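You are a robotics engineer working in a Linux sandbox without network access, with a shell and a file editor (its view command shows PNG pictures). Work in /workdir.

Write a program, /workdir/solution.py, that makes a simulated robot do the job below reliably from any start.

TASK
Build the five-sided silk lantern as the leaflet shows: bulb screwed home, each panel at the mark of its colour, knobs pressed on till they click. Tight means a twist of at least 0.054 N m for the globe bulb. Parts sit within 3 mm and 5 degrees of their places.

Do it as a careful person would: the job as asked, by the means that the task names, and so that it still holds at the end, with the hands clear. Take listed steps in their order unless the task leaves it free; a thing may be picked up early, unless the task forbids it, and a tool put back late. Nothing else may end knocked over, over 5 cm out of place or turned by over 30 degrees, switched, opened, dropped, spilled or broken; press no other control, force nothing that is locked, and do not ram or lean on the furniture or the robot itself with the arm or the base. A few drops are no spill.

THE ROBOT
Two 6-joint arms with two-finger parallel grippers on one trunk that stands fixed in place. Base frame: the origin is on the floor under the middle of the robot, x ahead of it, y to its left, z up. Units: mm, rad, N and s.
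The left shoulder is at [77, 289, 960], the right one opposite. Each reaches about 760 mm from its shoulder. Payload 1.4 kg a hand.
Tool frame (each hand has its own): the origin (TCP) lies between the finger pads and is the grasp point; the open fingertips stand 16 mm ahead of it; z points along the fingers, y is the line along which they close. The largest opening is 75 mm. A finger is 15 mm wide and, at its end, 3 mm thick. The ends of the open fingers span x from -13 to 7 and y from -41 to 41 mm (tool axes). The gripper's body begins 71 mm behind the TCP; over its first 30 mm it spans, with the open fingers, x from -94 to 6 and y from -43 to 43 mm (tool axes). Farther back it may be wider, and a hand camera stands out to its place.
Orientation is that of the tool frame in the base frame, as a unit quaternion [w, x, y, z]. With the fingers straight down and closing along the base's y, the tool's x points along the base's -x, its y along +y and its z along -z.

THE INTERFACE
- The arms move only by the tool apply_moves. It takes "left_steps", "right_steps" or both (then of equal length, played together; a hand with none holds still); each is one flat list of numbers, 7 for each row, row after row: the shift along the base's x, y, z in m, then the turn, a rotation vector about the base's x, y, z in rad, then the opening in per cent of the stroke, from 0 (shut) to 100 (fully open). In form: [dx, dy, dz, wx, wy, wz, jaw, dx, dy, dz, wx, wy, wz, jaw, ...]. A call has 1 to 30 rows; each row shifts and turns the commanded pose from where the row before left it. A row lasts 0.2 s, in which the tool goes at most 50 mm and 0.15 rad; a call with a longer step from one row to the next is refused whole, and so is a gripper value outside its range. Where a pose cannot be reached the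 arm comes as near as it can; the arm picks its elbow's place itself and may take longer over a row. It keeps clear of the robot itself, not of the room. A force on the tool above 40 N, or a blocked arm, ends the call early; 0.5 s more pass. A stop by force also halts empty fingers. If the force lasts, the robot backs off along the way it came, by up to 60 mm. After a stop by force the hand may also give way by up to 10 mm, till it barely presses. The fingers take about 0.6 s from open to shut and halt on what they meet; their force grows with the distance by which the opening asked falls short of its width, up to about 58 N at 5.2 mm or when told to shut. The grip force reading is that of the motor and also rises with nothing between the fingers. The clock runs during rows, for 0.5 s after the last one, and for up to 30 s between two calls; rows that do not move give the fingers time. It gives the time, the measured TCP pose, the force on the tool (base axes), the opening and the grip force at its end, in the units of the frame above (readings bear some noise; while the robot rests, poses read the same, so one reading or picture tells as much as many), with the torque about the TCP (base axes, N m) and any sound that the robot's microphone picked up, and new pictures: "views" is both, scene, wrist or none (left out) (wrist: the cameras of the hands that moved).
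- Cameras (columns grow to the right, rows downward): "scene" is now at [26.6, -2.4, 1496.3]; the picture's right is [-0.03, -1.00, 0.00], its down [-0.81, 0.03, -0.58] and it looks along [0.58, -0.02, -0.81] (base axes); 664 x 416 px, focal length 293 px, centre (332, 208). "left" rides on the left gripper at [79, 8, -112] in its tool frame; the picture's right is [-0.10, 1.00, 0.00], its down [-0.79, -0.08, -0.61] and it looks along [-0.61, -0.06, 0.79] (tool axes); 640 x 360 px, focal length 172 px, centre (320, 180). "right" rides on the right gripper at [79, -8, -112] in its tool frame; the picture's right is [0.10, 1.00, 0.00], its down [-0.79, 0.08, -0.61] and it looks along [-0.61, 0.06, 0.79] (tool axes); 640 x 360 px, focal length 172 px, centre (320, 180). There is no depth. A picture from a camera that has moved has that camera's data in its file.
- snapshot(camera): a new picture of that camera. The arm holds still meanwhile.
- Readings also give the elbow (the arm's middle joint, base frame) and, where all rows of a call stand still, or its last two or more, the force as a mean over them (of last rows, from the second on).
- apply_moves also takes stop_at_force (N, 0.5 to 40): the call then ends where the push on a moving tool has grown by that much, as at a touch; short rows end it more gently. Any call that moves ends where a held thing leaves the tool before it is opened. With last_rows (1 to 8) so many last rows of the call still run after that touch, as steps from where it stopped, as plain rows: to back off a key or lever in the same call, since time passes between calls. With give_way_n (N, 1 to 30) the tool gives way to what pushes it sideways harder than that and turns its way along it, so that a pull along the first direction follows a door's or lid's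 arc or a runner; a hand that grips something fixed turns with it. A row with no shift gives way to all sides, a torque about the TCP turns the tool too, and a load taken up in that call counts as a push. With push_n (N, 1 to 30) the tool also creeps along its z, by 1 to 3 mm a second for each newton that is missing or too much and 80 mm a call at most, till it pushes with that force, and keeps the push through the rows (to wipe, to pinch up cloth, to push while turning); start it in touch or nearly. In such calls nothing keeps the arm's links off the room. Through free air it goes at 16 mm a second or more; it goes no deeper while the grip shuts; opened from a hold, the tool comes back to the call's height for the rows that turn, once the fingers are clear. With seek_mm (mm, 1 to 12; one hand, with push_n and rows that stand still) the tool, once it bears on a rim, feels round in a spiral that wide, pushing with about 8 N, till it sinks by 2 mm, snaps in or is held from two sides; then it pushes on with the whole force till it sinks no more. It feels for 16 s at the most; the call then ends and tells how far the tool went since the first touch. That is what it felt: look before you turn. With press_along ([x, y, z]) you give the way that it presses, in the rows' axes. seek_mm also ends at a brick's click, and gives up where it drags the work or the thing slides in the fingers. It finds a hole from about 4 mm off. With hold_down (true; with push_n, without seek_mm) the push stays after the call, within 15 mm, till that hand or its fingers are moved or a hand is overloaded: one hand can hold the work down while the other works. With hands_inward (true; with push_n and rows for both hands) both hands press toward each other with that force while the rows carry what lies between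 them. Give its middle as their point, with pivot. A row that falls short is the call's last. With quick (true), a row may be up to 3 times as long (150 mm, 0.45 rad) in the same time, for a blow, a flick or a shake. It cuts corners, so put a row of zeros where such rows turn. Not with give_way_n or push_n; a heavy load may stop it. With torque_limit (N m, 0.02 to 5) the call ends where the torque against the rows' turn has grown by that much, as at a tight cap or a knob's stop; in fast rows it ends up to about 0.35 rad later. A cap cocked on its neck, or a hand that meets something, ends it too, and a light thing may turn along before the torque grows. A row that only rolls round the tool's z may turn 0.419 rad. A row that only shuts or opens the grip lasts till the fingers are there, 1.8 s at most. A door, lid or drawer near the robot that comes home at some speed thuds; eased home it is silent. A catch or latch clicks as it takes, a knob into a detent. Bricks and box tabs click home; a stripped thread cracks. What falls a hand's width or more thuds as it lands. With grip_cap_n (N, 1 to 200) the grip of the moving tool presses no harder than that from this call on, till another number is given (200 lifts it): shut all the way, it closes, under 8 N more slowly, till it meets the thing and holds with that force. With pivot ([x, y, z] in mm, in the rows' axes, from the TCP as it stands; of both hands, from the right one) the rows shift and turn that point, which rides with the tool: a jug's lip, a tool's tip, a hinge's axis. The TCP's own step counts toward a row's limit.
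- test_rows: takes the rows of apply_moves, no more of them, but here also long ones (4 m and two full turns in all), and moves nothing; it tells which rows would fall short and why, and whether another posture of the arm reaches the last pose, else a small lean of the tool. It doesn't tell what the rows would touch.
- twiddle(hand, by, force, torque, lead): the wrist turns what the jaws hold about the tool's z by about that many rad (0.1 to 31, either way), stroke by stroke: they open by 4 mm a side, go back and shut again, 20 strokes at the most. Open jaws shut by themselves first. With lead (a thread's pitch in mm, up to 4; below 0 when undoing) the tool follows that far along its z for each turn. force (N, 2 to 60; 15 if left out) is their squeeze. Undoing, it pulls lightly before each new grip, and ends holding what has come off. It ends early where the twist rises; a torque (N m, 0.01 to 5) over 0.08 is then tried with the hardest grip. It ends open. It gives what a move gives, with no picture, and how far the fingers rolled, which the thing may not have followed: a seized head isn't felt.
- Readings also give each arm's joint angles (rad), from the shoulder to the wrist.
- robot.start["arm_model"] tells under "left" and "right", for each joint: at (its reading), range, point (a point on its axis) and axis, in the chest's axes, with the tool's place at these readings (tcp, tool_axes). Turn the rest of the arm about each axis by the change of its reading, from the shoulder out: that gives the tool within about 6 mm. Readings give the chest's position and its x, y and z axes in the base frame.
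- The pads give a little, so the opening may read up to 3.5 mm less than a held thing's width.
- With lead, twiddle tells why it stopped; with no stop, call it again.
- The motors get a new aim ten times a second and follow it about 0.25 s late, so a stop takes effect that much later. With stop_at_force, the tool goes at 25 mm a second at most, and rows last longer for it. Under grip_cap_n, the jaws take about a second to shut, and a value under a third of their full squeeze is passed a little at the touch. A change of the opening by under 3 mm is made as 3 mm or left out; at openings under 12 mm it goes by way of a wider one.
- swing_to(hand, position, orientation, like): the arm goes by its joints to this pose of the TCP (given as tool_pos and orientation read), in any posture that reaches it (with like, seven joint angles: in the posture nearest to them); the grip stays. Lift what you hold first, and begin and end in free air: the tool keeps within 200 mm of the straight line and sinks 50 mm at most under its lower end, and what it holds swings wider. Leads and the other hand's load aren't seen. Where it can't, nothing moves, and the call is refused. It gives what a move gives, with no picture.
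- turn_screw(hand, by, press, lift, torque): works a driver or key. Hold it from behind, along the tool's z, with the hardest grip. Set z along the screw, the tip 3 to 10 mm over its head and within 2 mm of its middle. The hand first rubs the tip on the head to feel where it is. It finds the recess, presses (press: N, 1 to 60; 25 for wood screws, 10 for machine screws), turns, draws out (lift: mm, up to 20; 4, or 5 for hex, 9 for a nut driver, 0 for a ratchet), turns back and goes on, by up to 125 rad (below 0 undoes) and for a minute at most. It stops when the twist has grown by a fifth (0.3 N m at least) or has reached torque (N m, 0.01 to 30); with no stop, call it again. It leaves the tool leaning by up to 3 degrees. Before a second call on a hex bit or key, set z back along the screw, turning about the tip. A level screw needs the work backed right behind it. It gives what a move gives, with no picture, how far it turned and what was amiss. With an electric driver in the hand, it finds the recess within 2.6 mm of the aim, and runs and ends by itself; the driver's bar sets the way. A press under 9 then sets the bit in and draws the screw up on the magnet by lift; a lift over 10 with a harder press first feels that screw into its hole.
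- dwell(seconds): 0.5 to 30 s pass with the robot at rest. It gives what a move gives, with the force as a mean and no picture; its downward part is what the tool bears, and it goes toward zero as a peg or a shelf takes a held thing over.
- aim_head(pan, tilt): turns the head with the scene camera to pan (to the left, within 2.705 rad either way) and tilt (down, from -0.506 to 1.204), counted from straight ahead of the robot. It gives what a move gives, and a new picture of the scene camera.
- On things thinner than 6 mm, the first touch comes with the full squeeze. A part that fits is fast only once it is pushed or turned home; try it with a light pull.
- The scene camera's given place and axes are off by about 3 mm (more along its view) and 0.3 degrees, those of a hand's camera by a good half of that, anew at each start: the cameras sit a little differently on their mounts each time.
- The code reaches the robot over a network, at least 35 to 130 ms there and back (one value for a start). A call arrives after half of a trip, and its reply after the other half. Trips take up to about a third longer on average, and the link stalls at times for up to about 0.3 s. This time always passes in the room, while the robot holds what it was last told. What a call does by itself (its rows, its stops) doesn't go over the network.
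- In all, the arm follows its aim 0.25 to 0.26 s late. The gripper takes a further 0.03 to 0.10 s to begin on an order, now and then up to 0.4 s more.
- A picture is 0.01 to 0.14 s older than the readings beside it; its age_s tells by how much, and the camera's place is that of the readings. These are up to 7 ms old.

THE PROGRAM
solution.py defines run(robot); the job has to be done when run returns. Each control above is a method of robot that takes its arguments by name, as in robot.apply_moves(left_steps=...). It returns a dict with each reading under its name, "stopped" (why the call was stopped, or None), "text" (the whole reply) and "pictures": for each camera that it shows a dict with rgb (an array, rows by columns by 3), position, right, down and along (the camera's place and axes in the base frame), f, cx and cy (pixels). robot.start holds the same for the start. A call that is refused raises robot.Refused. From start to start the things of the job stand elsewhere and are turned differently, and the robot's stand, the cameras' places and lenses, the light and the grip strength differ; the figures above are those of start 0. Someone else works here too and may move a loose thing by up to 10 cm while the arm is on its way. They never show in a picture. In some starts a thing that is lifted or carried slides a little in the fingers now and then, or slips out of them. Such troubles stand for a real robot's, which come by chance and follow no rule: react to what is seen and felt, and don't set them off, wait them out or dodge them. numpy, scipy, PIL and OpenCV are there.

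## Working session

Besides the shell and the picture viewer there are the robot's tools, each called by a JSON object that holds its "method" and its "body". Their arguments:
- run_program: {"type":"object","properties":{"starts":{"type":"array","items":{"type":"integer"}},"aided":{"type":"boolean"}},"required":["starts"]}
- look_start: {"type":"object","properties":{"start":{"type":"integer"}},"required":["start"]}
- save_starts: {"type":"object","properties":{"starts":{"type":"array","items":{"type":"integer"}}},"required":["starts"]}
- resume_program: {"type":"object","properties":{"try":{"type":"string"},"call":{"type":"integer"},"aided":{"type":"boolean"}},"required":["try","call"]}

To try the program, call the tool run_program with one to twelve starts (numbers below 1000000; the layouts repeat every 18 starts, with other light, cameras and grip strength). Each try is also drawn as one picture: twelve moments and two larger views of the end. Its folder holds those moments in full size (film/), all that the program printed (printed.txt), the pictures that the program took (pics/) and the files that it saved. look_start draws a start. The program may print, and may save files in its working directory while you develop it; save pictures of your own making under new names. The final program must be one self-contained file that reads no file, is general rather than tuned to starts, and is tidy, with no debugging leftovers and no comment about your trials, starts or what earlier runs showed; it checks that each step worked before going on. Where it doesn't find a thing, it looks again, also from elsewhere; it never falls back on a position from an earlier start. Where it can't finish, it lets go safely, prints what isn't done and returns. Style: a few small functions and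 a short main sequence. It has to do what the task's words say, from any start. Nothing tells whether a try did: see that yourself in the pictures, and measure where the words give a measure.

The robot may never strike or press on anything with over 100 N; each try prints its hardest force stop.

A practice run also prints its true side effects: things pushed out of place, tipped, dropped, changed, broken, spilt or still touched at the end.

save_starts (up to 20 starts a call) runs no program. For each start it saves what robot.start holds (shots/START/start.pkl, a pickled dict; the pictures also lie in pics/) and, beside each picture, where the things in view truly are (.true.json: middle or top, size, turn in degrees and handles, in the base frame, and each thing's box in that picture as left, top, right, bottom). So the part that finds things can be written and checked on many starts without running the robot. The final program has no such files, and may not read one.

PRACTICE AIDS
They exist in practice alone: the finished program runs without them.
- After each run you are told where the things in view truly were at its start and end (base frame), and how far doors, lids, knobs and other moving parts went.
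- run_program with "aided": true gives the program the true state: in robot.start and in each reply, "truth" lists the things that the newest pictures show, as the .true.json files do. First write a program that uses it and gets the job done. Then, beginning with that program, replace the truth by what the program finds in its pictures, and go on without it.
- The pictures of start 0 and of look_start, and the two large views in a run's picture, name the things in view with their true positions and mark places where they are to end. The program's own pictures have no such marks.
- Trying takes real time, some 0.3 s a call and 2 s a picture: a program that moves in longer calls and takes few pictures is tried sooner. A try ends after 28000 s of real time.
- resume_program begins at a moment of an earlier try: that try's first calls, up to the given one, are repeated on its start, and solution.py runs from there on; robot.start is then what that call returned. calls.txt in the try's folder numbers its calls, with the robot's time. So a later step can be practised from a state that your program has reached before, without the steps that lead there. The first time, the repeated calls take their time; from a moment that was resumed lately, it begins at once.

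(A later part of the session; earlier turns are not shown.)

```bash
cd /workdir; cat src/p1*.py src/p2*.py src/p3*.py
```

```text
import contextlib
import copy
import itertools
import math
from collections import namedtuple

import cv2
import numpy as np
from scipy.linalg import block_diag
from scipy.sparse.csgraph import dijkstra
from scipy.spatial import ConvexHull
from scipy.spatial.transform import Rotation

# ---------------------------------------------------------------- geometry (mm, rad, 4x4 poses)

rad = math.radians
FIFTH = 2 * math.pi / 5
UP = np.array([0.0, 0.0, 1.0])


def shift(x=0.0, y=0.0, z=0.0):
    pose = np.eye(4)
    pose[:3, 3] = x, y, z
    return pose


def turn(axis, angle):
    """Turn about x, y or z (0, 1, 2); an array of angles gives an array of poses."""
    i, j = (axis + 1) % 3, (axis + 2) % 3
    pose = np.tile(np.eye(4), np.shape(angle) + (1, 1))
    pose[..., i, i] = pose[..., j, j] = np.cos(angle)
    pose[..., j, i] = np.sin(angle)
    pose[..., i, j] = -np.sin(angle)
    return pose


def inv(pose):
    return np.linalg.inv(pose)


def place(pose, points):
    return np.asarray(points) @ np.swapaxes(pose[..., :3, :3], -1, -2) + (
        pose[..., None, :3, 3] if np.ndim(points) > 1 else pose[..., :3, 3])


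def nudged(pose, twist):
    """The pose shifted by twist[:3] and turned about its own origin by twist[3:], in outer axes."""
    out = pose.copy()
    out[:3, :3] = Rotation.from_rotvec(twist[3:]).as_matrix() @ pose[:3, :3]
    out[:3, 3] += twist[:3]
    return out


def twist_to(a, b):
    return np.r_[b[:3, 3] - a[:3, 3], Rotation.from_matrix(b[:3, :3] @ a[:3, :3].T).as_rotvec()]


def near(a, b, distance, degrees):
    return np.all(np.linalg.norm(twist_to(a, b).reshape(2, 3), axis=1) < [distance, rad(degrees)])


def raised(pose, height):
    return shift(z=height) @ pose


def unit(v):
    return v / np.maximum(np.linalg.norm(v, axis=-1, keepdims=True), 1e-9)


def heading(v):
    return math.atan2(v[1], v[0])


def wrapped(angle, period=2 * math.pi):
    return (angle + period / 2) % period - period / 2


def upright(point, yaw=0.0):
    return shift(*point) @ turn(2, yaw)


def set_down(pose):
    """The pose made level, on the table."""
    return upright((*pose[:2, 3], TABLE), heading(pose[:3, 0]))


def spins(count):
    return turn(2, 2 * math.pi * np.arange(count) / count)


def along(direction):
    """A turn that takes z to the direction by the shortest way."""
    azimuth = heading(direction)
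    return turn(2, azimuth) @ turn(1, math.atan2(math.hypot(*direction[:2]), direction[2])) @ turn(2, -azimuth)


def polygon(count, radius, z=0.0):
    angles = 2 * math.pi * np.arange(count) / count
    return np.c_[radius * np.cos(angles), radius * np.sin(angles), np.full(count, z)]


def rectangle(xs, ys, z=0.0):
    return np.array([[xs[0], ys[0], z], [xs[1], ys[0], z], [xs[1], ys[1], z], [xs[0], ys[1], z]], float)


def box_corners(xs, ys, zs):
    return np.array(list(itertools.product(xs, ys, zs)), float)


# ---------------------------------------------------------------- arm kinematics

JOINTS = [0, 1, 3, 4, 5, 6]
LIMITS = np.array([[-2.58, -1.53, 0.45, -1.535, 0.04, -2.059], [3.01, 2.05, 3.05, 1.535, 3.1, 2.059]])
UPPER_ARM, FOREARM, WRIST_DROP = 264.0, (245.0, 60.0), 74.0
TOOL = turn(1, math.pi) @ shift(44.0, 0.0, 166.3)


def hand_pose(point, yaw, lean=0.0):
    """Tool pose with the fingers down and the camera behind; lean tips the fingers towards yaw."""
    return upright(point, yaw) @ turn(1, math.pi - lean)


def hand_poses(point, yaws, leans):
    """The tool poses for all pairs of these yaws and leans, in degrees."""
    return hand_pose(point, *np.radians(list(itertools.product(yaws, leans))).T)


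def shoulder(side):
    return np.array([60.0, 300.0 * side, 960.0])


def links(side, q):
    """Frames of the six joints and of the tool; side is +1 for left, and q may be an array of postures."""
    q = np.moveaxis(np.asarray(q), -1, 0)
    steps = [shift(*shoulder(side)) @ turn(2, -side * q[0]),
             shift(x=20) @ turn(1, q[1]),
             shift(z=UPPER_ARM) @ turn(1, q[2] - math.pi / 2),
             shift(FOREARM[0], 0, FOREARM[1]) @ turn(1, q[3] - math.pi / 2),
             shift(z=-WRIST_DROP) @ turn(0, side * (q[4] - math.pi / 2)),
             turn(2, side * q[5]), TOOL]
    return list(itertools.accumulate(steps, np.matmul))


def forward(side, q):
    return links(side, q)[-1]


def jacobian(side, q):
    *frames, tool = links(side, q)
    axes = [f[:3, k] * s for f, k, s in zip(frames, (2, 1, 1, 1, 0, 2), (-side, 1, 1, 1, side, side))]
    return np.array([np.r_[np.cross(a, tool[:3, 3] - f[:3, 3]), a] for a, f in zip(axes, frames)]).T


def inverse(side, pose):
    """Joint angles for a tool pose (or an array of them); the arm is stretched where it is too far."""
    wrist = pose @ inv(TOOL)
    x, y, z = np.moveaxis(wrist[..., :3, 3] - shoulder(side), -1, 0)
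    azimuth = np.arctan2(y, x)
    m = turn(2, -azimuth) @ wrist
    pitch = np.arctan2(m[..., 0, 2], m[..., 2, 2])
    out, up = np.hypot(x, y) - 20 + WRIST_DROP * np.sin(pitch), z + WRIST_DROP * np.cos(pitch)
    fore = math.hypot(*FOREARM)
    bend = np.arccos(np.clip((out ** 2 + up ** 2 - UPPER_ARM ** 2 - fore ** 2) / (2 * UPPER_ARM * fore), -1, 1))
    q2 = np.arctan2(out, up) - np.arctan2(fore * np.sin(bend), UPPER_ARM + fore * np.cos(bend))
    q3 = bend + heading(FOREARM)
    return np.stack([-side * azimuth, q2, q3, pitch + math.pi - q2 - q3,
                     math.pi / 2 - side * np.arcsin(np.clip(m[..., 1, 2], -1, 1)),
                     side * np.arctan2(m[..., 1, 0], m[..., 1, 1])], -1)


def leeway(q):
    """How far the posture is from the nearest joint limit."""
    return np.minimum(q - LIMITS[0], LIMITS[1] - q).min(-1)


# ---------------------------------------------------------------- pictures

# Hue and its spread (degrees), then the ranges of saturation and brightness, all from log(RGB).
MATERIALS = {
    "wood": (61, 11, 0.27, 1.1, 3.7, 9.0),
    "walnut": (50, 13, 0.3, 1.4, 2.4, 4.3),
    "brass": (74, 10, 0.75, 9.0, 2.8, 9.0),
    "gold": (71, 12, 0.23, 9.0, 2.6, 9.0),
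    "white": (0, 999, -1.0, 0.26, 4.85, 9.0),
    "ivory": (65, 18, -1.0, 0.36, 3.9, 9.0),
    "any": (0, 999, -1.0, 9.0, 0.0, 9.0),
    "black": (0, 999, -1.0, 1.2, 0.0, 4.45),
    "red": (30, 11, 0.6, 9.0, 2.6, 9.0),
    "yellow": (82, 8, 0.6, 9.0, 3.3, 9.0),
    "green": (135, 22, 0.3, 9.0, 2.6, 9.0),
    "blue": (255, 18, 0.35, 9.0, 2.4, 9.0),
    "purple": (303, 18, 0.35, 9.0, 2.4, 9.0),
}
COLOURS = ("red", "yellow", "green", "blue", "purple")
BLENDS = {"silk": dict.fromkeys(COLOURS, 1.0), "glass": {"white": 1.0, "ivory": 0.45},
          "pine": {"wood": 1.0, "walnut": 0.6}, "polish": {"brass": 1.0, "gold": 0.6}}
LAYER = {name: k for k, name in enumerate([*MATERIALS, *BLENDS])}


def within(value, low, high, soft):
    return np.clip(np.minimum(value - low, high - value) / soft + 0.5, 0, 1)


def tones(rgb):
    r, g, b = np.moveaxis(np.log(rgb + 8), -1, 0)
    warm, sunny = r - g, (r + g - 2 * b) / math.sqrt(3)
    return np.degrees(np.arctan2(sunny, warm)), np.hypot(warm, sunny), (r + g + b) / 3


class Picture:
    """A camera picture with its pose and, for each material, a map of how much a pixel looks like it."""

    def __init__(self, data):
        self.rgb = np.asarray(data["rgb"], np.float32)
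        self.focal, self.centre = data["f"], np.array([data["cx"], data["cy"]]) - 0.5
        self.pose = shift(*data["position"])
        self.pose[:3, :3] = Rotation.from_matrix(np.c_[data["right"], data["down"], data["along"]]).as_matrix()
        hue, saturation, brightness = tones(cv2.GaussianBlur(self.rgb, (0, 0), 0.5))
        maps = [np.exp(-0.5 * (wrapped(hue - h, 360) / spread) ** 2) * within(saturation, s0, s1, 0.16)
                * within(brightness, b0, b1, 0.8) for h, spread, s0, s1, b0, b1 in MATERIALS.values()]
        maps += [np.max([share * maps[LAYER[name]] for name, share in blend.items()], 0) for blend in BLENDS.values()]
        self.maps = np.array(maps, np.float32)
        self.maps[:, [0, -1]] = self.maps[:, :, [0, -1]] = 0

    @property
    def eye(self):
        return self.pose[:3, 3]

    def pixels(self, points):
        local = (points - self.eye) @ self.pose[:3, :3]
        return local[..., :2] / np.maximum(local[..., 2:], 1.0) * self.focal + self.centre

    def on_level(self, pixel, z):
        ray = self.pose[:3, :3] @ np.r_[(pixel - self.centre) / self.focal, 1.0]
        return self.eye + ray * (z - self.eye[2]) / ray[2]

    def contains(self, pixels):
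        return np.all((pixels > 3) & (pixels < np.array(self.rgb.shape[1::-1]) - 4), -1)

    def likeness(self, layer, pixels):
        height, width = self.maps.shape[1:]
        u, v = np.moveaxis(pixels + 0.5, -1, 0)
        return self.maps[layer, v.clip(0, height - 1).astype(int), u.clip(0, width - 1).astype(int)]

    def outward(self, points, tangents):
        """Pixels of edge points, and the edges' normals there, pointing away from the material."""
        pixels = self.pixels(points)
        along = unit(self.pixels(points + 0.1 * tangents) - pixels)
        return pixels, np.stack([-along[..., 1], along[..., 0]], -1)

    def find_edges(self, pixels, normals, layers, reach):
        """Offsets along the normals to the nearest steps out of each material, their quality, and how well they are lit."""
        steps = np.arange(-reach - 2, reach + 2.01, 0.5)
        line = pixels[:, None] + steps[:, None] * normals[:, None]
        beside = (normals[:, ::-1] * [0.7, -0.7])[:, None]
        profile = sum(cv2.remap(self.rgb, (line + k * beside).astype(np.float32), None, cv2.INTER_CUBIC,
                                borderMode=cv2.BORDER_REPLICATE) for k in (-1, 0, 1)) / 3
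        like = self.likeness(layers[:, None], line)
        slope = np.linalg.norm(profile[:, 2:] - profile[:, :-2], axis=2)
        before, peak, after = slope[:, 1:-3], slope[:, 2:-2], slope[:, 3:-1]
        quality = ((peak >= before) & (peak >= after) & (peak > 5)) * peak / (peak + 15) \
            * like[:, :-6] * (1.25 - like[:, 6:]) * np.exp(-0.5 * (steps[3:-3] / reach) ** 2)
        rows, best = np.arange(len(pixels)), quality.argmax(1)
        a, b, c = before[rows, best], peak[rows, best], after[rows, best]
        offsets = steps[3:-3][best] + 0.25 * (a - c) / np.minimum(a - 2 * b + c, -1e-6)
        return offsets, quality[rows, best], np.interp(profile.max((1, 2)), (25, 50), (0.15, 1))


# ---------------------------------------------------------------- shapes, and fitting them to pictures

def hidden(points, eye, solids):
    """Which points have a convex solid between them and the eye."""
    mask = np.zeros(len(points), bool)
    for planes in solids:
        start = points @ planes[:, :3].T + planes[:, 3]
        rate = (eye - points) @ planes[:, :3].T
        cross = -start / np.where(np.abs(rate) < 1e-9, 1e-9, rate)
        enter = np.where(rate <= -1e-9, cross, 0).max(1)
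        mask |= np.maximum(enter, 0) < np.where(rate > -1e-9, cross, 1).min(1)
    return mask


class Shape:
    """The edges that a thing shows, each with its material on the left, and the convex bodies that it is made of.

    A plain thing is of one material throughout, so that only its silhouette shows."""

    def __init__(self, plain=False):
        self.plain, self.edges, self.cones, self.balls, self.bodies, self.corners = plain, [], [], [], [], []

    def face(self, corners, material, step=3.0, cut_out=False, sides=None):
        """A flat face, counter-clockwise from outside; cut_out makes it a patch within that material."""
        corners = np.asarray(corners, float)
        normal = unit(np.cross(corners - corners.mean(0), np.roll(corners, -1, 0) - corners.mean(0)).sum(0))
        for k in range(len(corners)) if sides is None else sides:
            a, b = corners[k], corners[(k + 1) % len(corners)]
            for part in np.linspace(0, 1, max(1, round(np.linalg.norm(b - a) / step)) + 2)[1:-1]:
                self.edges.append([*(a + part * (b - a)), *unit(a - b if cut_out else b - a), LAYER[material],
                                   self.plain, *normal])
        return self

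    def prism(self, outline, height, material, step=3.0):
        low, high = np.asarray(outline, float), np.asarray(outline) + height * UP
        for k in range(len(low)):
            self.face([low[k - 1], low[k], high[k], high[k - 1]], material, step)
        return self.face(high, material, step).face(low[::-1], material, step).body(np.r_[low, high])

    def rim(self, z, radius, material, count=24):
        """The lower end of a cylinder's wall."""
        for x, y, _ in polygon(count, 1.0):
            self.edges.append([radius * x, radius * y, z, -y, x, 0, LAYER[material], self.plain, x, y, 0])
        return self

    def cone(self, low, high, material, step=3.0):
        """A wall turned about z, between two (height, radius) pairs."""
        slope = (high[1] - low[1]) / (high[0] - low[0])
        for z, r in np.linspace(low, high, round((high[0] - low[0]) / step) + 3)[1:-1]:
            self.cones.append([z, r, slope, LAYER[material]])
        return self.turned(low, high)

    def ball(self, z, radius, material):
        self.balls.append((z * UP, radius, LAYER[material]))
        return self.turned(*[(z + radius * math.sin(a), radius * math.cos(a)) for a in np.linspace(-1.3, 1.3, 5)])

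    def turned(self, *profile):
        return self.body(np.vstack([polygon(10, r, z) for z, r in profile]))

    def body(self, corners):
        self.bodies.append(np.unique(ConvexHull(corners).equations.round(5), axis=0))
        self.corners.extend(corners)
        return self

    def solids(self, pose, grow=0.0):
        """The bodies, each as its bounding planes."""
        back = inv(pose)
        return [planes @ back - [0, 0, 0, grow] for planes in self.bodies]

    def distance(self, pose, points):
        """How far the points are from the bodies at the least."""
        local = place(inv(pose), points)
        found = np.maximum(local - np.max(self.corners, 0), np.min(self.corners, 0) - local).max(-1)
        near = found < 70
        found[near] = np.maximum(found[near], np.min(
            [(local[near] @ planes[:, :3].T + planes[:, 3]).max(-1) for planes in self.bodies], 0))
        return found

    def filling(self):
        """Points about a finger's width apart that fill the bodies."""
        ticks = [np.linspace(a, b, int((b - a) / 14) + 2) for a, b in zip(np.min(self.corners, 0), np.max(self.corners, 0))]
        points = box_corners(*ticks)
        return np.r_[points[self.distance(np.eye(4), points) < 4], self.corners[::3]]

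    def outline(self, pose, eye, others=()):
        """Points, tangents and materials of the edges that can be seen from the eye."""
        local = place(inv(pose), eye)
        edges, parts = np.reshape(self.edges, (-1, 11)), [np.zeros((0, 7))]
        edges = edges[(unit(local - edges[:, :3]) * edges[:, 8:]).sum(1) > 0.1 * (1 - edges[:, 7]), :8]
        z, r, slope, layer = np.reshape(self.cones, (-1, 4)).T
        cosine = (r + slope * (local[2] - z)) / math.hypot(*local[:2])
        for angle in heading(local) + np.arccos(cosine.clip(-1, 1)) * [[-1], [1]]:
            normals = np.c_[np.cos(angle), np.sin(angle), -slope]
            points = np.c_[r[:, None] * normals[:, :2], z]
            parts.append(np.c_[points, unit(np.cross(local - points, normals)), layer][np.abs(cosine) < 1])
        for centre, radius, layer in self.balls:
            sine = min(radius / np.linalg.norm(local - centre), 1.0)
            normals = polygon(round(9 * radius ** 0.5), math.sqrt(1 - sine ** 2), sine) @ along(local - centre)[:3, :3].T
            points = centre + radius * normals
            parts.append(np.c_[points, unit(np.cross(local - points, normals)), np.full(len(points), layer)])
        found = np.r_[edges, np.insert(np.vstack(parts), 7, self.plain, 1)]
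        points, tangents = place(pose, found[:, :3]), found[:, 3:6] @ pose[:3, :3].T
        behind = points + 200 * found[:, 7:] * unit(points - eye)
        seen = ~hidden(behind, eye, self.solids(pose, -0.2)) & ~hidden(points, eye, others)
        return points[seen], tangents[seen], found[seen, 6].astype(int)


class Group:
    """Shapes that are fast to each other, each given with its pose in the group's frame."""

    def __init__(self, *members):
        self.members = list(members)

    def solids(self, pose, grow=0.0):
        return [solid for shape, at in self.members for solid in shape.solids(pose @ at, grow)]

    def distance(self, pose, points):
        return np.min([shape.distance(pose @ at, points) for shape, at in self.members], 0)

    def outline(self, pose, eye, others=()):
        solids = [shape.solids(pose @ at, -0.3) for shape, at in self.members]
        parts = [shape.outline(pose @ at, eye, sum(solids[:k] + solids[k + 1:], list(others)))
                 for k, (shape, at) in enumerate(self.members)]
        return tuple(map(np.concatenate, zip(*parts)))


def scores(picture, outline, origin, twists, gaps):
    """How well an outline parts its materials from the rest, when nudged by each twist; gaps are in pixels."""
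    points, tangents, layers = (values[::len(outline[0]) // 100 + 1] for values in outline)
    points = points + twists[:, None, :3] + np.cross(twists[:, None, 3:], points - origin)
    pixels, normals = picture.outward(points, tangents)
    normals *= np.resize(gaps, len(layers))[:, None]
    parted = picture.likeness(layers, pixels - normals) - picture.likeness(layers, pixels + normals)
    return parted.sum(1) / max(len(layers), 8)


def narrow(picture, others, shape, expected, covariance, random):
    """Draw poses from the covariance, and then ever closer round those that suit the picture best."""
    root, mean, scatter = np.linalg.cholesky(covariance), np.zeros(6), 1.3 * np.eye(6)
    outline = shape.outline(expected, picture.eye, others)
    size = picture.focal / np.linalg.norm(picture.eye - expected[:3, 3])
    for widest in np.clip(size * np.array([9, 7, 5, 3, 2]), 2.5, 16):
        draws = mean + random.normal(size=(800, 6)) @ scatter.T
        merit = scores(picture, outline, expected[:3, 3], draws @ root.T, np.geomspace(2, widest, 3))
        best = draws[np.argsort(0.003 * (draws ** 2).sum(1) - merit)[:20]]
        mean, scatter = best[:8].mean(0), np.linalg.cholesky(np.cov(best.T) + 0.1 * scatter @ scatter.T)
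    return nudged(expected, root @ best[0])


def locate(picture, others, shape, expected, covariance, enough=0.85, tries=6):
    """The best of some fits that start from the expected pose and from different searches."""
    random, task = np.random.default_rng(0), (picture, others, shape, expected, covariance)
    fits = [Fit(*task, reaches=(8, 6, 4, 3, 2, 1.5))]
    while len(fits) <= tries and not any(fit.share > enough for fit in fits):
        fits.append(Fit(*task, narrow(*task, random)))
    return max(fits, key=lambda fit: fit.count * fit.share)


def scan(picture, shape, cells, step, others=(), allowed=None):
    """The poses that suit the picture best, one for each cell: a pose that is shifted over a square of 100 mm."""
    ticks = np.arange(-50, 50, step)
    twists = np.c_[box_corners(ticks, ticks, [0]), np.zeros((len(ticks) ** 2, 3))]
    found = []
    for cell in cells:
        free = twists[allowed(cell, twists[:, :3])] if allowed else twists
        if len(free):
            merit = scores(picture, shape.outline(cell, picture.eye, others), cell[:3, 3], free, (1.5, 0.4 * step))
            found.append((merit.max(), nudged(cell, free[merit.argmax()])))
    return [pose for _, pose in sorted(found, key=lambda pair: -pair[0])]


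def spread(sigmas, about=np.eye(4), thing=None):
    """Covariance of a thing's twist from standard deviations (mm and degrees) along and about a frame's axes."""
    root = np.kron(np.eye(2), about[:3, :3]) * np.r_[sigmas[:3], np.radians(sigmas[3:])]
    if thing is not None:
        root[:3] += np.cross(root[3:].T, thing[:3, 3] - about[:3, 3]).T
    return root @ root.T


class Fit:
    """A shape's pose fitted to the edges in a picture, held near an expected pose; other solids may hide it in part.

    Glare and blur make all edges seem to lie a little in or out, which is a seventh unknown (in pixels)."""
    EDGE_NOISE, EDGE_BIAS = 0.5, 0.3

    def __init__(self, picture, others, shape, expected, covariance, start=None, reaches=(5, 4, 3, 2, 1.5)):
        self.pose = expected if start is None else start
        prior = np.linalg.inv(block_diag(covariance, self.EDGE_BIAS ** 2))
        for reach in reaches:
            rows, gaps, quality, light = self.measure(picture, others, shape, reach)
            step, off = np.zeros(7), np.r_[twist_to(self.pose, expected), 0]
            for _ in range(5):
                misfit = gaps - rows @ step
                weights = (quality > 0.08) / (1 + (misfit / (0.3 * reach)) ** 2) ** 2 / self.EDGE_NOISE ** 2
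                information = rows.T * weights @ rows + prior
                step = np.linalg.solve(information, rows.T @ (weights * gaps) + prior @ off)
            self.pose = nudged(self.pose, step[:6])
        self.covariance = np.linalg.inv(information)[:6, :6]
        self.information = np.linalg.inv(self.covariance) - prior[:6, :6]
        agree = (quality > 0.08) & (np.abs(misfit) < 0.6)
        self.count, self.share = agree.sum(), agree.sum() / max(np.maximum(light, agree).sum(), 14)
        self.good = self.share > (0.33 if self.count > 80 else 0.4)

    def measure(self, picture, others, shape, reach):
        points, tangents, layers = shape.outline(self.pose, picture.eye, others)
        pixels, normals = picture.outward(points, tangents)
        keep = picture.contains(pixels)
        if not keep.any():
            return np.zeros((0, 7)), *np.zeros((3, 0))
        points, pixels, normals = points[keep], pixels[keep], normals[keep]
        depth = (points - picture.eye) @ picture.pose[:3, 2]
        pull = np.c_[normals * picture.focal, -((pixels - picture.centre) * normals).sum(1)] / depth[:, None]
        pull = pull @ picture.pose[:3, :3].T
        rows = np.c_[pull, np.cross(points - self.pose[:3, 3], pull), np.ones(len(pull))]
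        return (rows, *picture.find_edges(pixels, normals, layers[keep], reach))


# ---------------------------------------------------------------- the parts (origins on their undersides)

TABLE, DECK, SOCKET_TOP, HOLE_RADIUS = 740.0, 34.2, 60.0, 72.2
POST_HEIGHT, PIN_LENGTH, TENON_LENGTH = 111.7, 18.2, 14.0
PANEL_HEIGHT, RING_HEIGHT, GLOBE_HEIGHT, KNOB_HEIGHT = 110.0, 10.0, 44.5, 10.4
BULB_CAUGHT, BULB_HOME = 51.5, 46.0
KEY = np.array([[-5.4, -6.3, 0], [1.0, -6.3, 0], [8.35, 0, 0], [1.0, 6.3, 0], [-5.4, 6.3, 0]])


def corner(k):
    return turn(2, k * FIFTH) @ shift(HOLE_RADIUS, 0, DECK)


def side(k):
    """Frame in the middle between posts k and k + 1, with x along the side."""
    return turn(2, (k + 0.5) * FIFTH) @ shift(HOLE_RADIUS * math.cos(FIFTH / 2), 0, DECK) @ turn(2, math.pi / 2)


def base_shape():
    shape = Shape().face(polygon(5, 95.06, DECK), "wood")
    for k in range(5):
        shape.face([*polygon(5, 95.06, 16.3)[[k - 1, k]], DECK * UP + polygon(5, 95.06)[k]], "pine", sides=[0])
        shape.face(place(side(k), rectangle((-16, 16), (-16.6, -7.2))), "wood", cut_out=True, sides=(1, 2, 3))
        shape.face(place(corner(k), KEY), "wood", cut_out=True)
    shape.body(np.r_[polygon(5, 95.06), polygon(5, 95.06, DECK)]).body(np.r_[polygon(5, 106), polygon(5, 106, 16)])
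    return shape.turned((DECK, 18.5), (SOCKET_TOP + 1, 16))


def post_shape():
    shape, tip = Shape().cone((0, 11.3), (POST_HEIGHT, 11.3), "walnut", 4).rim(0, 11.3, "walnut", 56), POST_HEIGHT + PIN_LENGTH - 2.9
    shape.cone((POST_HEIGHT, 2.9), (tip, 2.9), "brass", 2).rim(POST_HEIGHT, 2.9, "brass", 16).ball(tip, 2.9, "brass")
    for groove, lip in itertools.product((-126, 126), (-1, 1)):
        strip = [[11.3, 0, 0], [11.3, lip, 0], [11.3, lip, POST_HEIGHT], [11.3, 0, POST_HEIGHT]]
        shape.face(place(turn(2, rad(groove + 12.8 * lip)), strip[::lip]), "walnut", 8, sides=[3])
    return shape.turned((-TENON_LENGTH, 6), (0, 6))


def ring_shape():
    shape = Shape()
    for hole in polygon(5, HOLE_RADIUS, RING_HEIGHT):
        shape.face(polygon(8, 3.9) + hole, "wood", cut_out=True)
    shape.plain = True
    for k in range(5):
        shape.prism(np.r_[polygon(5, 93.0)[[k - 1, k]], polygon(5, 50.2)[[k, k - 1]]], RING_HEIGHT, "pine")
    return shape


def bulb_shape(material):
    shape = Shape(plain=True).ball(GLOBE_HEIGHT, 20.5, material).cone((12.9, 9.8), (35, 17.8), material, 2.5)
    return shape.rim(12.9, 9.8, material).turned((1.3, 6.65), (12.9, 6.65))


def panel_rack_shape():
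    shape = Shape().prism(rectangle((-46, 46), (-95.7, 95.7)), 23, "pine")
    for y, end in itertools.product(range(-72, 73, 36), spins(2)):
        shape.face(place(end, rectangle((36, 46), (y - 3, y + 3), 23)), "pine", cut_out=True, sides=(0, 2))
        shape.face(place(end, [[46, y - 3, 6], [46, y + 3, 6], [46, y + 3, 23], [46, y - 3, 23]]), "pine", cut_out=True, sides=(0, 1, 3))
    return shape


def gripper_shape(opening):
    """The fingers and the body of a hand, in the tool frame."""
    shape = Shape().body(box_corners((-96, 10), (-50, 50), (-200, -68)))
    for sign in (-1, 1):
        sections = [box_corners((back, 7), sign * (opening / 2 + np.array(faces)), [z])
                    for z, back, faces in ((17, -9, (1, 3)), (-10, -26, (2, 9)), (-70, -94, (6, 26)))]
        shape.body(np.vstack(sections[:2])).body(np.vstack(sections[1:]))
    return shape


def finger_edges():
    """The outline of the open fingers as the hand's camera sees them."""
    edge = np.array([[-37.5, 37.5, -30.6], [-8.55, 37.5, 11.4], [6, 41.35, 12.4], [6, 43.95, -6.6], [6, 55.9, -36.6]])
    return Shape().face(edge[::-1], "black", 2, sides=(0, 1, 3)).face(edge * [1, -1, 1], "black", 2, sides=(0, 2, 3))


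def furniture_shape():
    """What stands round the work place, from the front left corner of the table's green top."""
    shape = Shape().body(box_corners((135, 700), (17, 600), (0, 122))).body(box_corners((290, 700), (60, 600), (0, 270)))
    return shape.body(box_corners((360, 700), (-495, -1500), (0, 270))).body(box_corners((0, 360), (-960, -1500), (0, 110)))


BASE, POST, RING, BULB = base_shape(), post_shape(), ring_shape(), bulb_shape("glass")
BARE_BULB = bulb_shape("any").cone((1.3, 6.65), (12, 6.65), "any", 2).rim(1.3, 6.65, "any")
HOLDER = Shape(plain=True).prism(polygon(20, 25.5), 15, "gold", 9)
KNOB = Shape(plain=True).ball(KNOB_HEIGHT, 9.9, "polish").cone((0, 6.5), (7, 9.25), "polish", 1.5).rim(0, 6.5, "polish")
PANELS = {colour: Shape(plain=True).prism(rectangle((-37, 37), (-2, 2)), PANEL_HEIGHT, colour, 4)
          for colour in (*COLOURS, "silk")}
LEAFLET = Shape().face([[0, 0, 0], [0, -425, 0], [155, -425, 260], [155, 0, 260]], "white", 6)
LEAFLET_STAND = Shape().body([[x, y, z] for y in (5, -430) for x, z in ((-5, 0), (145, 265), (300, 0), (300, 265))])
TABLE_TOP = Shape().face(rectangle((0, 330), (-700, 0)), "wood", 6, cut_out=True, sides=(2, 3))
TABLE_TOP.face(rectangle((327, 400), (-640, -502)), "white", 2, sides=(2, 3))
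POST_RACK = Shape().prism(rectangle((-27.5, 27.5), (-115, 115)), 30, "pine")
PANEL_RACK = panel_rack_shape()
LANTERN = Shape().body(np.r_[polygon(5, 112), polygon(5, 100, DECK + POST_HEIGHT + RING_HEIGHT + 2 * KNOB_HEIGHT)])
POST_BORES = [shift(0, 45 * k, 18) @ turn(2, math.pi) for k in range(2, -3, -1)]
PANEL_SLOTS = [shift(0, 36 * k, 6) for k in range(2, -3, -1)]
LYING_BULB = shift(z=5.5) @ turn(1, rad(70.5))
LYING_KNOB = shift(z=9.7) @ turn(1, rad(81)) @ shift(z=-KNOB_HEIGHT)

# How a sort of part is handled: tool poses in its frame; turns that leave it the same; the opening before the grip,
# the width in it and the squeeze; how far it is lifted; the height over its seat at which it starts to go in; the tip
# that goes in first; and how far off in the fingers the hand's own camera and the other hand's may find it, where they
# can tell (mm and degrees in the tool's axes).
Kind = namedtuple("Kind", "grasps turns opening width squeeze lift entry tip slip side_slip", defaults=(None, None))
BASES = Kind(hand_poses((0, 0, 55), range(0, 360, 12), range(0, 31, 10)), spins(1), 56, 31.5, 200, 0, 0, 0)
BULBS = Kind(np.array([hand_pose(GLOBE_HEIGHT * UP, 0, rad(lean)) @ turn(2, rad(roll)) @ shift(z=-6)
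                       for roll in range(-30, 31, 15) for lean in range(-100, 101, 10) if abs(roll * lean) <= 1500]),
             spins(24), 54, 38.8, 25, 50, 8.5, 0.0, (2, 1, 1.5, 4, 2.5, 4), (2, 1, 2, 1, 12, 1))
POSTS = Kind(hand_poses((0, 0, 100), range(0, 360, 6), range(0, 41, 10)),
             spins(1), 36, 21.6, 200, 50, TENON_LENGTH, -TENON_LENGTH, (2.5, 0.6, 0.2, 0.3, 4, 1), (4, 0.5, 4, 0.3, 4, 1))
SILKS = Kind(np.concatenate([hand_poses((x, 0, 92), [0], range(-10, 51, 10)) for x in (0, -10, 10)]),
             spins(2), 20, 3.0, 200, 100, POST_HEIGHT, 0.0, None, (5, 0.4, 5, 0.2, 4, 0.3))
RINGS = Kind(np.array([side(0) @ shift(z=-DECK + 2 + 6 * abs(pose[2, 0])) @ pose @ shift(z=-16)
                       for pose in hand_poses((0, 0, 0), (0, 180), range(-20, 31, 10))]),
             spins(5), 54, 33.6, 200, 40, PIN_LENGTH, 0.0, (2.5, 1.5, 2.5, 2, 6, 1.5))
KNOBS = Kind(hand_poses((0, 0, KNOB_HEIGHT), [0], range(-50, 61, 10)) @ shift(z=-10.5),
             spins(24), 34, 17.5, 200, 40, PIN_LENGTH - RING_HEIGHT, 0.0, (1.5, 0.6, 0.2, 0.2, 0.2, 0.1))
```

```bash
cd /workdir; cat src/p4*.py src/p5*.py
```

```text
# ---------------------------------------------------------------- the arms

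STIFFNESS = np.array([80, 80, 70, 12, 12, 10]) * 1e3
SLACK = np.array([[-7, -23, -19, -10, -9, -10], [7, 23, 12, 10, 9, 10]]) * 1e-3
BACKLASH = 2.2e-3
OFFSET_DOUBT = np.r_[np.radians([1.5, 2.0, 2.0, 3.0, 2.5, 2.5]), 5.0, 5.0, 4.0]
GRAIN = np.repeat([0.1, rad(0.01)], 3)
STROKE = 75.0


class Setback(Exception):
    """A step did not work out; if that is because a thing was not found at its place, this names it."""

    def __init__(self, text, astray=None):
        super().__init__(text)
        self.astray = astray


class Arm:
    """An arm, steered by joint angles; what its camera sees corrects the offsets of its joint readings."""

    def __init__(self, robot, name):
        self.robot, self.name, self.side = robot, name, 1 if name == "left" else -1
        self.offsets, self.drift, self.owed = np.zeros(9), OFFSET_DOUBT ** 2, np.zeros(6)
        self.other = self.q = self.held = self.hold = self.planned_hold = self.hold_doubt = self.way_out = None
        self.read(robot.start)
        self.aim, self.push, self.jaw, self.adrift, self.clicked = self.q, 0.0, STROKE, True, False
        self.mount = inv(self.pose) @ Picture(robot.start["pictures"][name]).pose

    def call(self, control, **arguments):
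        """Use a control and read both arms afresh, as even the one that rests creeps."""
        try:
            reply = getattr(self.robot, control)(**arguments)
        except self.robot.Refused as refusal:
            raise Setback("a call was refused: %s" % refusal)
        self.read(reply)
        self.other.read(reply)
        self.clicked |= any(sound in str(reply.get("heard")) for sound in ("snap", "click"))

    def read(self, reply):
        value = {key[len(self.name) + 1:]: v for key, v in reply.items() if key.startswith(self.name)}
        q = np.array(value["joint angles"])[JOINTS]
        q += np.linalg.pinv(jacobian(self.side, q)[:3]) @ (value["tool_pos"] - forward(self.side, q)[:3, 3])
        if self.q is not None:
            q[0] = np.clip(self.q[0], q[0] - BACKLASH, q[0] + BACKLASH)
            moved = np.minimum(np.abs(q - self.q), 0.5)
            self.drift += np.r_[0.01 * moved + 0.0007 * (moved.max() > 0.002), np.full(3, 2.0 * moved.max())] ** 2
        self.q, self.opening, self.reply, self.picture = q, value["opening"], reply, None
        self.force, self.twist = np.array(value.get("mean force", value["wrist_force"])), value["wrist_torque"][2]
        self.correct(0.0)

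    def correct(self, change):
        self.offsets = self.offsets + change
        if self.held:
            self.held.pose = self.pose @ self.hold

    @property
    def pose(self):
        return shift(*self.offsets[6:]) @ forward(self.side, self.q + self.offsets[:6])

    @property
    def grips(self):
        """Whether the opening is that of the part that should be in the fingers."""
        return abs(self.opening - self.held.kind.width) < min(3.0, self.held.kind.width / 2)

    def posture(self, pose):
        return inverse(self.side, shift(*-self.offsets[6:]) @ pose) - self.offsets[:6]

    def play(self, aims, jaw=None, rest=1, **options):
        """Send postures as rows, split where they are too far apart, and then some rows of rest."""
        self.jaw = min(self.jaw if jaw is None else jaw, STROKE)
        aims = [self.aim, *np.clip(aims, LIMITS[0], LIMITS[1])]
        aims += aims[-1:] * rest
        twists = self.rounded(np.vstack([self.steps(a, b) for a, b in zip(aims, aims[1:])]))
        rows = np.c_[twists * [1e-3, 1e-3, 1e-3, 1, 1, 1], np.full(len(twists), self.jaw / STROKE * 100)]
        self.aim = aims[-1]
        for first in range(0, len(rows), 30):
            steps = {self.name + "_steps": np.ravel(rows[first:first + 30]).tolist()}
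            self.call("apply_moves", **steps, **options)
            if self.reply["stopped"] or "out of reach" in self.reply["text"]:
                for arm in (self, self.other):
                    arm.aim, arm.push, arm.adrift = arm.q, 0.0, True
                raise Setback("the %s arm was stopped: %s" % (self.name, self.reply["stopped"] or "out of reach"))

    def steps(self, a, b):
        for count in itertools.count(1):
            poses = forward(self.side, np.linspace(a, b, count + 1))
            twists = np.array([twist_to(*pair) for pair in zip(poses, poses[1:])])
            if np.all(np.linalg.norm(twists.reshape(-1, 2, 3), axis=2) < [48, 0.14]):
                return twists

    def rounded(self, twists):
        """The robot rounds each row; carry what that loses on to the next one, or the commanded pose would wander."""
        exact = np.cumsum([self.owed, *twists], 0)
        sent = (exact / GRAIN).round() * GRAIN
        self.owed = exact[-1] - sent[-1]
        return np.diff(sent, axis=0)

    def anchor(self):
        """If the commanded pose is not known, as after a stop, command the arm afresh to where it is."""
        if self.adrift:
            self.aim, self.push, pose = self.q, 0.0, forward(self.side, self.q)
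            x, y, z, w = Rotation.from_matrix(pose[:3, :3]).as_quat()
            with contextlib.suppress(Setback):
                self.call("swing_to", hand=self.name, position=pose[:3, 3].tolist(), orientation=[w, x, y, z],
                          like=np.insert(self.q, 2, 0.0).tolist())
                self.adrift = False

    def follow(self, postures, push=0.0, **options):
        """Pass through the postures, leading each joint by its friction, and bearing down with a push (N)."""
        give = -jacobian(self.side, self.q)[2] / STIFFNESS
        aims, lead, last = [], np.clip(self.aim - self.q - self.push * give, *(1.3 * SLACK)), self.q
        for q, force in zip(postures, np.linspace(self.push, push, 4)[1:].tolist() + [push] * len(postures)):
            step = q - last
            least = SLACK * np.interp(np.abs(step), (0.003, 0.015), (0.55, 0.9))
            lead = np.where(step > 3e-4, np.maximum(lead, least[1]), np.where(step < -3e-4, np.minimum(lead, least[0]), lead))
            aims.append(q + lead + force * give)
            last = q
        aims[-1], self.push = last + lead + push * give, push
        self.play(aims, **options)

    def glide(self, goal, step=15.0, **options):
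        """Move the tool along a straight line."""
        start = self.pose
        twist = twist_to(start, goal)
        count = int(max(np.linalg.norm(twist[:3]), 250 * np.linalg.norm(twist[3:])) / step) + 1
        self.follow([self.posture(nudged(start, twist * (k + 1) / count)) for k in range(count)], **options)

    def aside(self, twists, point):
        """Postures that shift a point sideways and turn it about the vertical, with the light joints alone."""
        joints = [0, 3, 4, 5]
        weights = np.array([1, 1, 0.1, 15, 15, 60])
        postures = np.tile(self.q, (len(twists), 1))
        postures[:, joints] += np.linalg.lstsq((self.sway(point)[:, joints].T * weights).T, (twists * weights).T, None)[0].T
        return postures

    def settle(self, goal, within=0.7, tip=np.zeros(3), tries=4, by_dip=False):
        """Repeat small sideways corrections until a point that rides with the tool is over its goal, or would dip onto it."""
        for _ in range(tries):
            miss, arc = twist_to(self.pose @ shift(*tip), goal @ shift(*tip)), self.sway(place(self.pose, tip))[:, 1]
            miss -= miss[2] * (arc / arc[2] if by_dip else np.eye(6)[2])
            if np.linalg.norm(miss[:2]) < within and abs(miss[5]) < 0.015 * within:
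                return
            self.follow(self.aside(miss[None], place(self.pose, tip)))

    def dip(self, depth):
        """Lower or raise the tool by the shoulder alone; friction keeps the other joints just where they are."""
        goal, aim, self.push = self.pose[2, 3] - depth, self.q + 0.3 * (self.aim - self.q), 0.0
        aim[1] = self.q[1] + (0.02 if depth > 0 else -0.014)
        for _ in range(3):
            aim[1] += (goal - self.pose[2, 3]) / jacobian(self.side, self.q)[2, 1]
            self.play(np.linspace(self.aim, aim, 4)[1:])
            if (self.pose[2, 3] - goal) * np.sign(depth) < 1.5 or self.force[2] * np.sign(depth) > 3.5:
                return

    def stir(self, goal, tip, radius, yaw, push):
        """Bear down lightly and move the tip round its goal in widening loops, so that it finds its hole."""
        phase = np.linspace(0, 1, 28)
        size = np.abs(np.sin(math.pi * phase ** 1.5)) ** 0.7
        loops = np.c_[radius * np.sin(22 * phase), radius * np.sin(17 * phase + 1), np.zeros((28, 3)), yaw * np.sin(13 * phase)]
        miss = twist_to(self.pose @ shift(*tip), goal @ shift(*tip)) * [1, 1, 0, 0, 0, 1]
        self.follow(self.aside(miss + size[:, None] * loops, place(self.pose, tip)), push)

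    def bear(self, push):
        self.follow([self.q] * 4, push, rest=2)

    def grip(self, opening, **options):
        self.play([self.aim], jaw=opening, rest=4, **options)

    def withdraw(self):
        """Leave a tight place by the way that was noted on going in."""
        way_out, self.way_out = self.way_out, None
        if way_out is not None:
            self.glide(way_out, 12)

    def look(self):
        self.picture = self.picture or Picture(self.robot.snapshot(camera=self.name)["pictures"][self.name])
        self.picture.pose = self.pose @ self.mount
        return self.picture

    def calibrate(self):
        """Learn just how the camera sits on the hand, from where it sees the open fingers."""
        picture = self.look()
        fit = locate(picture, (), finger_edges(), self.pose, spread((1.5, 1.5, 1.5, 0.12, 0.12, 0.12), picture.pose, self.pose), 0.7)
        if fit.share > 0.35:
            self.mount = inv(fit.pose) @ picture.pose

    def sway(self, point):
        """How a change of the offsets moves a frame at this point that rides with the tool."""
        rates = np.c_[jacobian(self.side, self.q + self.offsets[:6]), np.eye(6, 3)]
        return np.r_[rates[:3] + np.cross(rates[3:].T, point - self.pose[:3, 3]).T, rates[3:]]


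# ---------------------------------------------------------------- the room, and ways through it

# Balls that cover an arm: the link that carries each, its centre there and its radius.
ARM_BALLS = np.array([[2, 10, 0, 20, 55], [2, 120, 0, 60, 40], [2, 185, 0, 60, 40], [3, 0, 0, 0, 42], [4, 48, 0, 0, 38], [4, -20, 0, 0, 34],
                      [6, -44, 0, -135, 38], [6, 35, 0, -122, 26], [6, 84, 0, -120, 28],
                      *[[6, x, y, -92, 24] for x in (-74, -44, -14) for y in (-28, 28)]])
# Sections of a finger: height in the tool frame, thickness, and where its back edge is.
FINGER = ((14.5, 3, -6), (8, 4.5, -9), (0, 6, -14), (-10, 8.5, -21), (-20, 12, -32), (-32, 17, -45), (-48, 23, -62))
FINGERTIP = np.array([[-7.0, 0, 16], [6, 0, 16]])
# The robot keeps these wider balls off its trunk.
GUARD_BALLS = np.array([[3, 0, 0, 0, 50], [4, -15, 0, 0, 34], [6, 83, 0, -118, 30],
                        *[[6, x, sign * y, z, r] for sign in (-1, 1)
                          for x, y, z, r in ((-11, 39, -49, 34), (-70, 31, -65, 42), (0, 22, 14, 18))]])
TRUNK = Shape().body(box_corners((-300, 160), (-430, 430), (600, 860)))
for y in (-300, 300):
    TRUNK.body(np.r_[polygon(12, 58, 800), polygon(12, 58, 1015)] + [60, y, 0])


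# How far a thing may be from where it is thought to be: mm and degrees, along and about its own level axes.
FIRM, LOOSE, SEATED = (0.7, 0.7, 0.05, 0.02, 0.02, 0.4), (4, 4, 0.1, 0.05, 0.05, 2), (0.7, 0.7, 1.0, 1.2, 1.2, 0.5)
DRAGGED, ASKEW, ANY_SLIP = (4, 4, 2, 2.5, 2.5, 12), (2, 2, 4, 4, 4, 2), (5, 0.4, 5, 0.2, 4, 0.3)


class Thing:
    """Something in the room. It may stand on another thing; a part also has a kind, and is seated once built in."""

    def __init__(self, name, shape, pose, play=LOOSE, kind=None, on=None):
        self.name, self.shape, self.pose, self.play, self.kind, self.on = name, shape, pose, play, kind, on
        self.racked, self.seated = on is not None, False
        self.unfound = self.origin = self.whereabouts

    @property
    def whereabouts(self):
        return self.pose, self.play, self.on

    @whereabouts.setter
    def whereabouts(self, values):
        self.pose, self.play, self.on = values

    @property
    def root(self):
        return self.on.root if self.on else self

    def doubt(self, play=None):
        return spread(play or self.play, upright(self.pose[:3, 3], heading(self.pose[:3, 1]) - math.pi / 2))


def arm_balls(opening, load=()):
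    """Balls that cover an arm with its fingers, and the points of a load in the tool frame."""
    fingers = [[6, x, sign * (opening + thick) / 2, z, thick / 2]
               for z, thick, back in FINGER for x in np.linspace(back, 6 - thick / 2, 3) for sign in (-1, 1)]
    return np.array([*ARM_BALLS, *fingers, *[[6, *point, 2] for point in load]])


def carried(arm, postures, balls, offsets):
    """Centres and radii of an arm's balls in these postures."""
    frames = np.stack(links(arm.side, postures + offsets[:6]), -3)[..., balls[:, 0].astype(int), :3, :]
    return np.einsum("...ij,...j", frames, np.c_[balls[:, 1:4], np.ones(len(balls))]) + offsets[6:], balls[:, 4]


def bulk(arm):
    """The room that an arm takes up, and needs for going down."""
    centres, radii = carried(arm, arm.q, arm_balls(arm.opening), arm.offsets)
    points = np.vstack([centres + (radii[:, None] + 28) * way for way in unit(box_corners(*[(-1, 0, 1)] * 3))])
    return Thing("arm", Shape().body(np.r_[points, points - 140 * UP]), np.eye(4))


class Room:
    """The two arms, of which one works while the other is parked or looks on, the loose things and the furniture."""

    def __init__(self, robot):
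        self.robot, self.things, self.furniture, self.blanks = robot, [], [], []
        self.left, self.right = self.arms = Arm(robot, "left"), Arm(robot, "right")
        self.left.other, self.right.other = self.right, self.left
        self.parked, self.watched, self.doubt = set(), None, np.zeros((24, 24))
        self.whim, self.random = 0.0, np.random.default_rng(0)

    def add(self, *details, **more):
        self.things.append(Thing(*details, **more))
        return self.things[-1]

    def family(self, thing):
        return [thing] + [rider for other in self.things if other.on is thing for rider in self.family(other)]

    def whole(self, thing, members=None):
        return Group(*[(member.shape, inv(thing.pose) @ member.pose) for member in members or self.family(thing)])

    def move(self, thing, pose):
        change = pose @ inv(thing.pose)
        for member in self.family(thing):
            member.pose = change @ member.pose

    def solids(self, *but, grow=0.7):
        """What may block a camera's view: the things and the hands."""
        hands = [gripper_shape(arm.opening + 1).solids(arm.pose, 1.0) for arm in self.arms]
        return sum([thing.shape.solids(thing.pose, grow) for thing in self.things if thing not in but] + hands, [])

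    def see(self, arm, thing, play=None):
        """Find a thing near its place in the hand's picture; a Kalman filter shares the surprise between it and the arms."""
        if play or thing is not self.watched:
            self.watched, self.doubt = thing, block_diag(self.doubt[:18, :18], thing.doubt(play))
        self.doubt += block_diag(np.diag(np.r_[self.left.drift, self.right.drift]), 0.04 * thing.doubt())
        self.left.drift[:] = self.right.drift[:] = 0
        shows = np.hstack([-each.sway(thing.pose[:3, 3]) * (each is arm) for each in self.arms] + [np.eye(6)])
        firm = [member for member in self.family(thing) if member is thing or member.play[3] < 2.5]
        total, before = shows @ self.doubt @ shows.T, arm.pose
        fit = locate(arm.look(), self.solids(*firm), self.whole(thing, firm), thing.pose, total)
        if fit.good:
            gain = self.doubt @ shows.T @ np.linalg.inv(total)
            for each, change in zip(self.arms, np.split(gain[:18] @ twist_to(thing.pose, fit.pose), 2)):
                each.correct(change)
            self.doubt -= gain @ (total - fit.covariance) @ gain.T
            self.move(thing, arm.pose @ inv(before) @ fit.pose)
        return fit.good

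    def see_held(self, arm, looker, slip):
        """Follow the held part's pose in the fingers; a jump is believed only where it suits the picture much better."""
        part = arm.held
        scene, doubt = (looker.look(), self.solids(part)), spread(slip, arm.pose, part.pose)
        if part.kind is BULBS:
            twists = np.linspace(0, 1.5, 50)[:, None] * self.random.multivariate_normal(np.zeros(6), doubt, 50)
            fits = [Fit(*scene, BARE_BULB, part.pose, doubt, nudged(part.pose, twist), (3, 2, 1.5, 1.5)) for twist in twists]
        else:
            fits = [Fit(*scene, part.shape, part.pose, doubt / 12, reaches=(2.5, 2, 1.5)),
                    locate(*scene, part.shape, part.pose, doubt, tries=3)]
        fit = max(fits, key=lambda fit: fit.share - 0.04 * min(np.linalg.norm(twist_to(fit.pose, part.pose)), 3))
        found = fit.share > 0.35 and fit.count > 10
        if found:
            part.pose, arm.hold = fit.pose, inv(arm.pose) @ fit.pose
            arm.hold_doubt = np.linalg.inv(fit.information + np.linalg.inv(spread(ANY_SLIP, arm.pose, part.pose)))
        return found

    def clearance(self, arm, postures, opening, load=(), but=(), also=()):
        """For each posture, the gap between the arm and all else; the fingertips may come down to the table."""
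        centres, radii = carried(arm, postures, arm_balls(opening, load), arm.offsets)
        gaps = centres[..., 2] - TABLE + np.where(radii < 4, 12, 0)
        for thing in (*self.things, *self.furniture, *also):
            if thing not in but and thing is not arm.held:
                gaps = np.minimum(gaps, thing.shape.distance(thing.pose, centres))
        guards, widths = carried(arm, postures, GUARD_BALLS, np.zeros(9))
        return np.minimum((gaps - radii).min(-1), (TRUNK.distance(np.eye(4), guards) - widths).min(-1))

    def cost(self, arm, tools, opening, care=4.0, **obstacles):
        """How awkward tool poses are: leaning, near a joint's limit or near things; infinite where impossible.

        A little whim after a setback keeps the next try from being just the same."""
        postures, lean = arm.posture(tools), 1 + tools[..., 2, 2]
        cost = lean + (1.7 * lean) ** 6 + (0.06 / np.maximum(leeway(postures) - 0.05, 1e-6)) ** 2
        fair = cost < 6
        if fair.any():
            cost[fair] += (care / np.maximum(self.clearance(arm, postures[fair], opening, **obstacles), 1e-6)) ** 2
        return np.where(fair & (cost < 12), cost + self.whim * self.random.random(cost.shape), np.inf)

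    def waypoints(self, arm, ends):
        """Batches of postures to pass through: first some above and behind both ends, then ever wider scattered ones."""
        clear = [inverse(arm.side, raised(pose, rise) @ shift(z=-back)) for pose in forward(arm.side, ends)
                 for rise in (0, 60, 130, 200) for back in (0, 80)]
        clear += [end - [0, rise, 0, 0, 0, 0] for end in ends for rise in (0.15, 0.3, 0.5)]
        yield np.array([[swing, *q[1:]] for q in clear for swing in ends[:, 0]])
        for scatter in (0.12, 0.25, 0.4, 0.6):
            yield ends[0] + self.random.uniform(-0.1, 1.1, (100, 1)) * (ends[1] - ends[0]) + self.random.normal(0, scatter, (100, 6))

    def route(self, arm, goal, margin):
        """Postures that lead to the goal posture past everything, from a roadmap that is checked as needed."""
        load = place(arm.hold, arm.held.shape.filling()) if arm.held else ()
        opening = max(arm.opening, 0 if arm.held else arm.jaw)
        also = [bulk(other) for other in self.arms if other is not arm and other.name not in self.parked]
        nodes = ends = np.array([arm.q, goal])
        at_ends, blocked = self.clearance(arm, ends, opening, load, also=also) - 1.5, set()

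        def free(postures):
            allowed = (at_ends + 2.5 * margin * np.abs(postures[:, None] - ends).max(-1)).min(1)
            return self.clearance(arm, postures, opening, load, also=also) > np.minimum(allowed, margin)

        for fresh in self.waypoints(arm, ends) if leeway(goal) > 0 and at_ends[1] > -1.5 else ():
            nodes = np.r_[nodes, fresh[(leeway(fresh) > 0.05) & free(fresh)]]
            lengths = np.linalg.norm((nodes[:, None] - nodes) * [1, 1, 1, 0.5, 0.5, 0.25], axis=2) + 0.15
            for _ in range(80):
                tolls = 0.1 * np.bincount([node for edge in blocked for node in edge], minlength=len(nodes))
                for a, b in blocked:
                    lengths[a, b] = lengths[b, a] = np.inf
                before, path = dijkstra(lengths + tolls, indices=1, return_predecessors=True)[1], [0]
                while path[-1] != 1 and before[path[-1]] >= 0:
                    path.append(before[path[-1]])
                if path[-1] != 1:
                    break
                bad = [(a, b) for a, b in zip(path, path[1:])
                       if not free(np.linspace(nodes[a], nodes[b], int(lengths[a, b] / 0.025))).all()]
                if not bad:
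                    return nodes[path[1:]]
                blocked.update(bad)
        return None

    def go(self, arm, pose, jaw=None):
        """Take the tool to a pose in free air, with the other arm out of the way."""
        self.park(arm.other)
        self.travel(arm, pose, jaw)

    def park(self, arm):
        if arm.name not in self.parked:
            self.travel(arm, hand_pose((225, 470 * arm.side, 990), 0))
            self.parked.add(arm.name)

    def travel(self, arm, pose, jaw=None):
        arm.jaw, arm.way_out, goal = arm.jaw if jaw is None else jaw, None, arm.posture(pose)
        arm.anchor()
        for margin in (16.0, 8.0):
            path = self.route(arm, goal, margin)
            if path is not None:
                self.parked.discard(arm.name)
                return arm.follow([q for q in path for _ in range(2)][:-1])
        raise Setback("no way for the %s arm" % arm.name)
```

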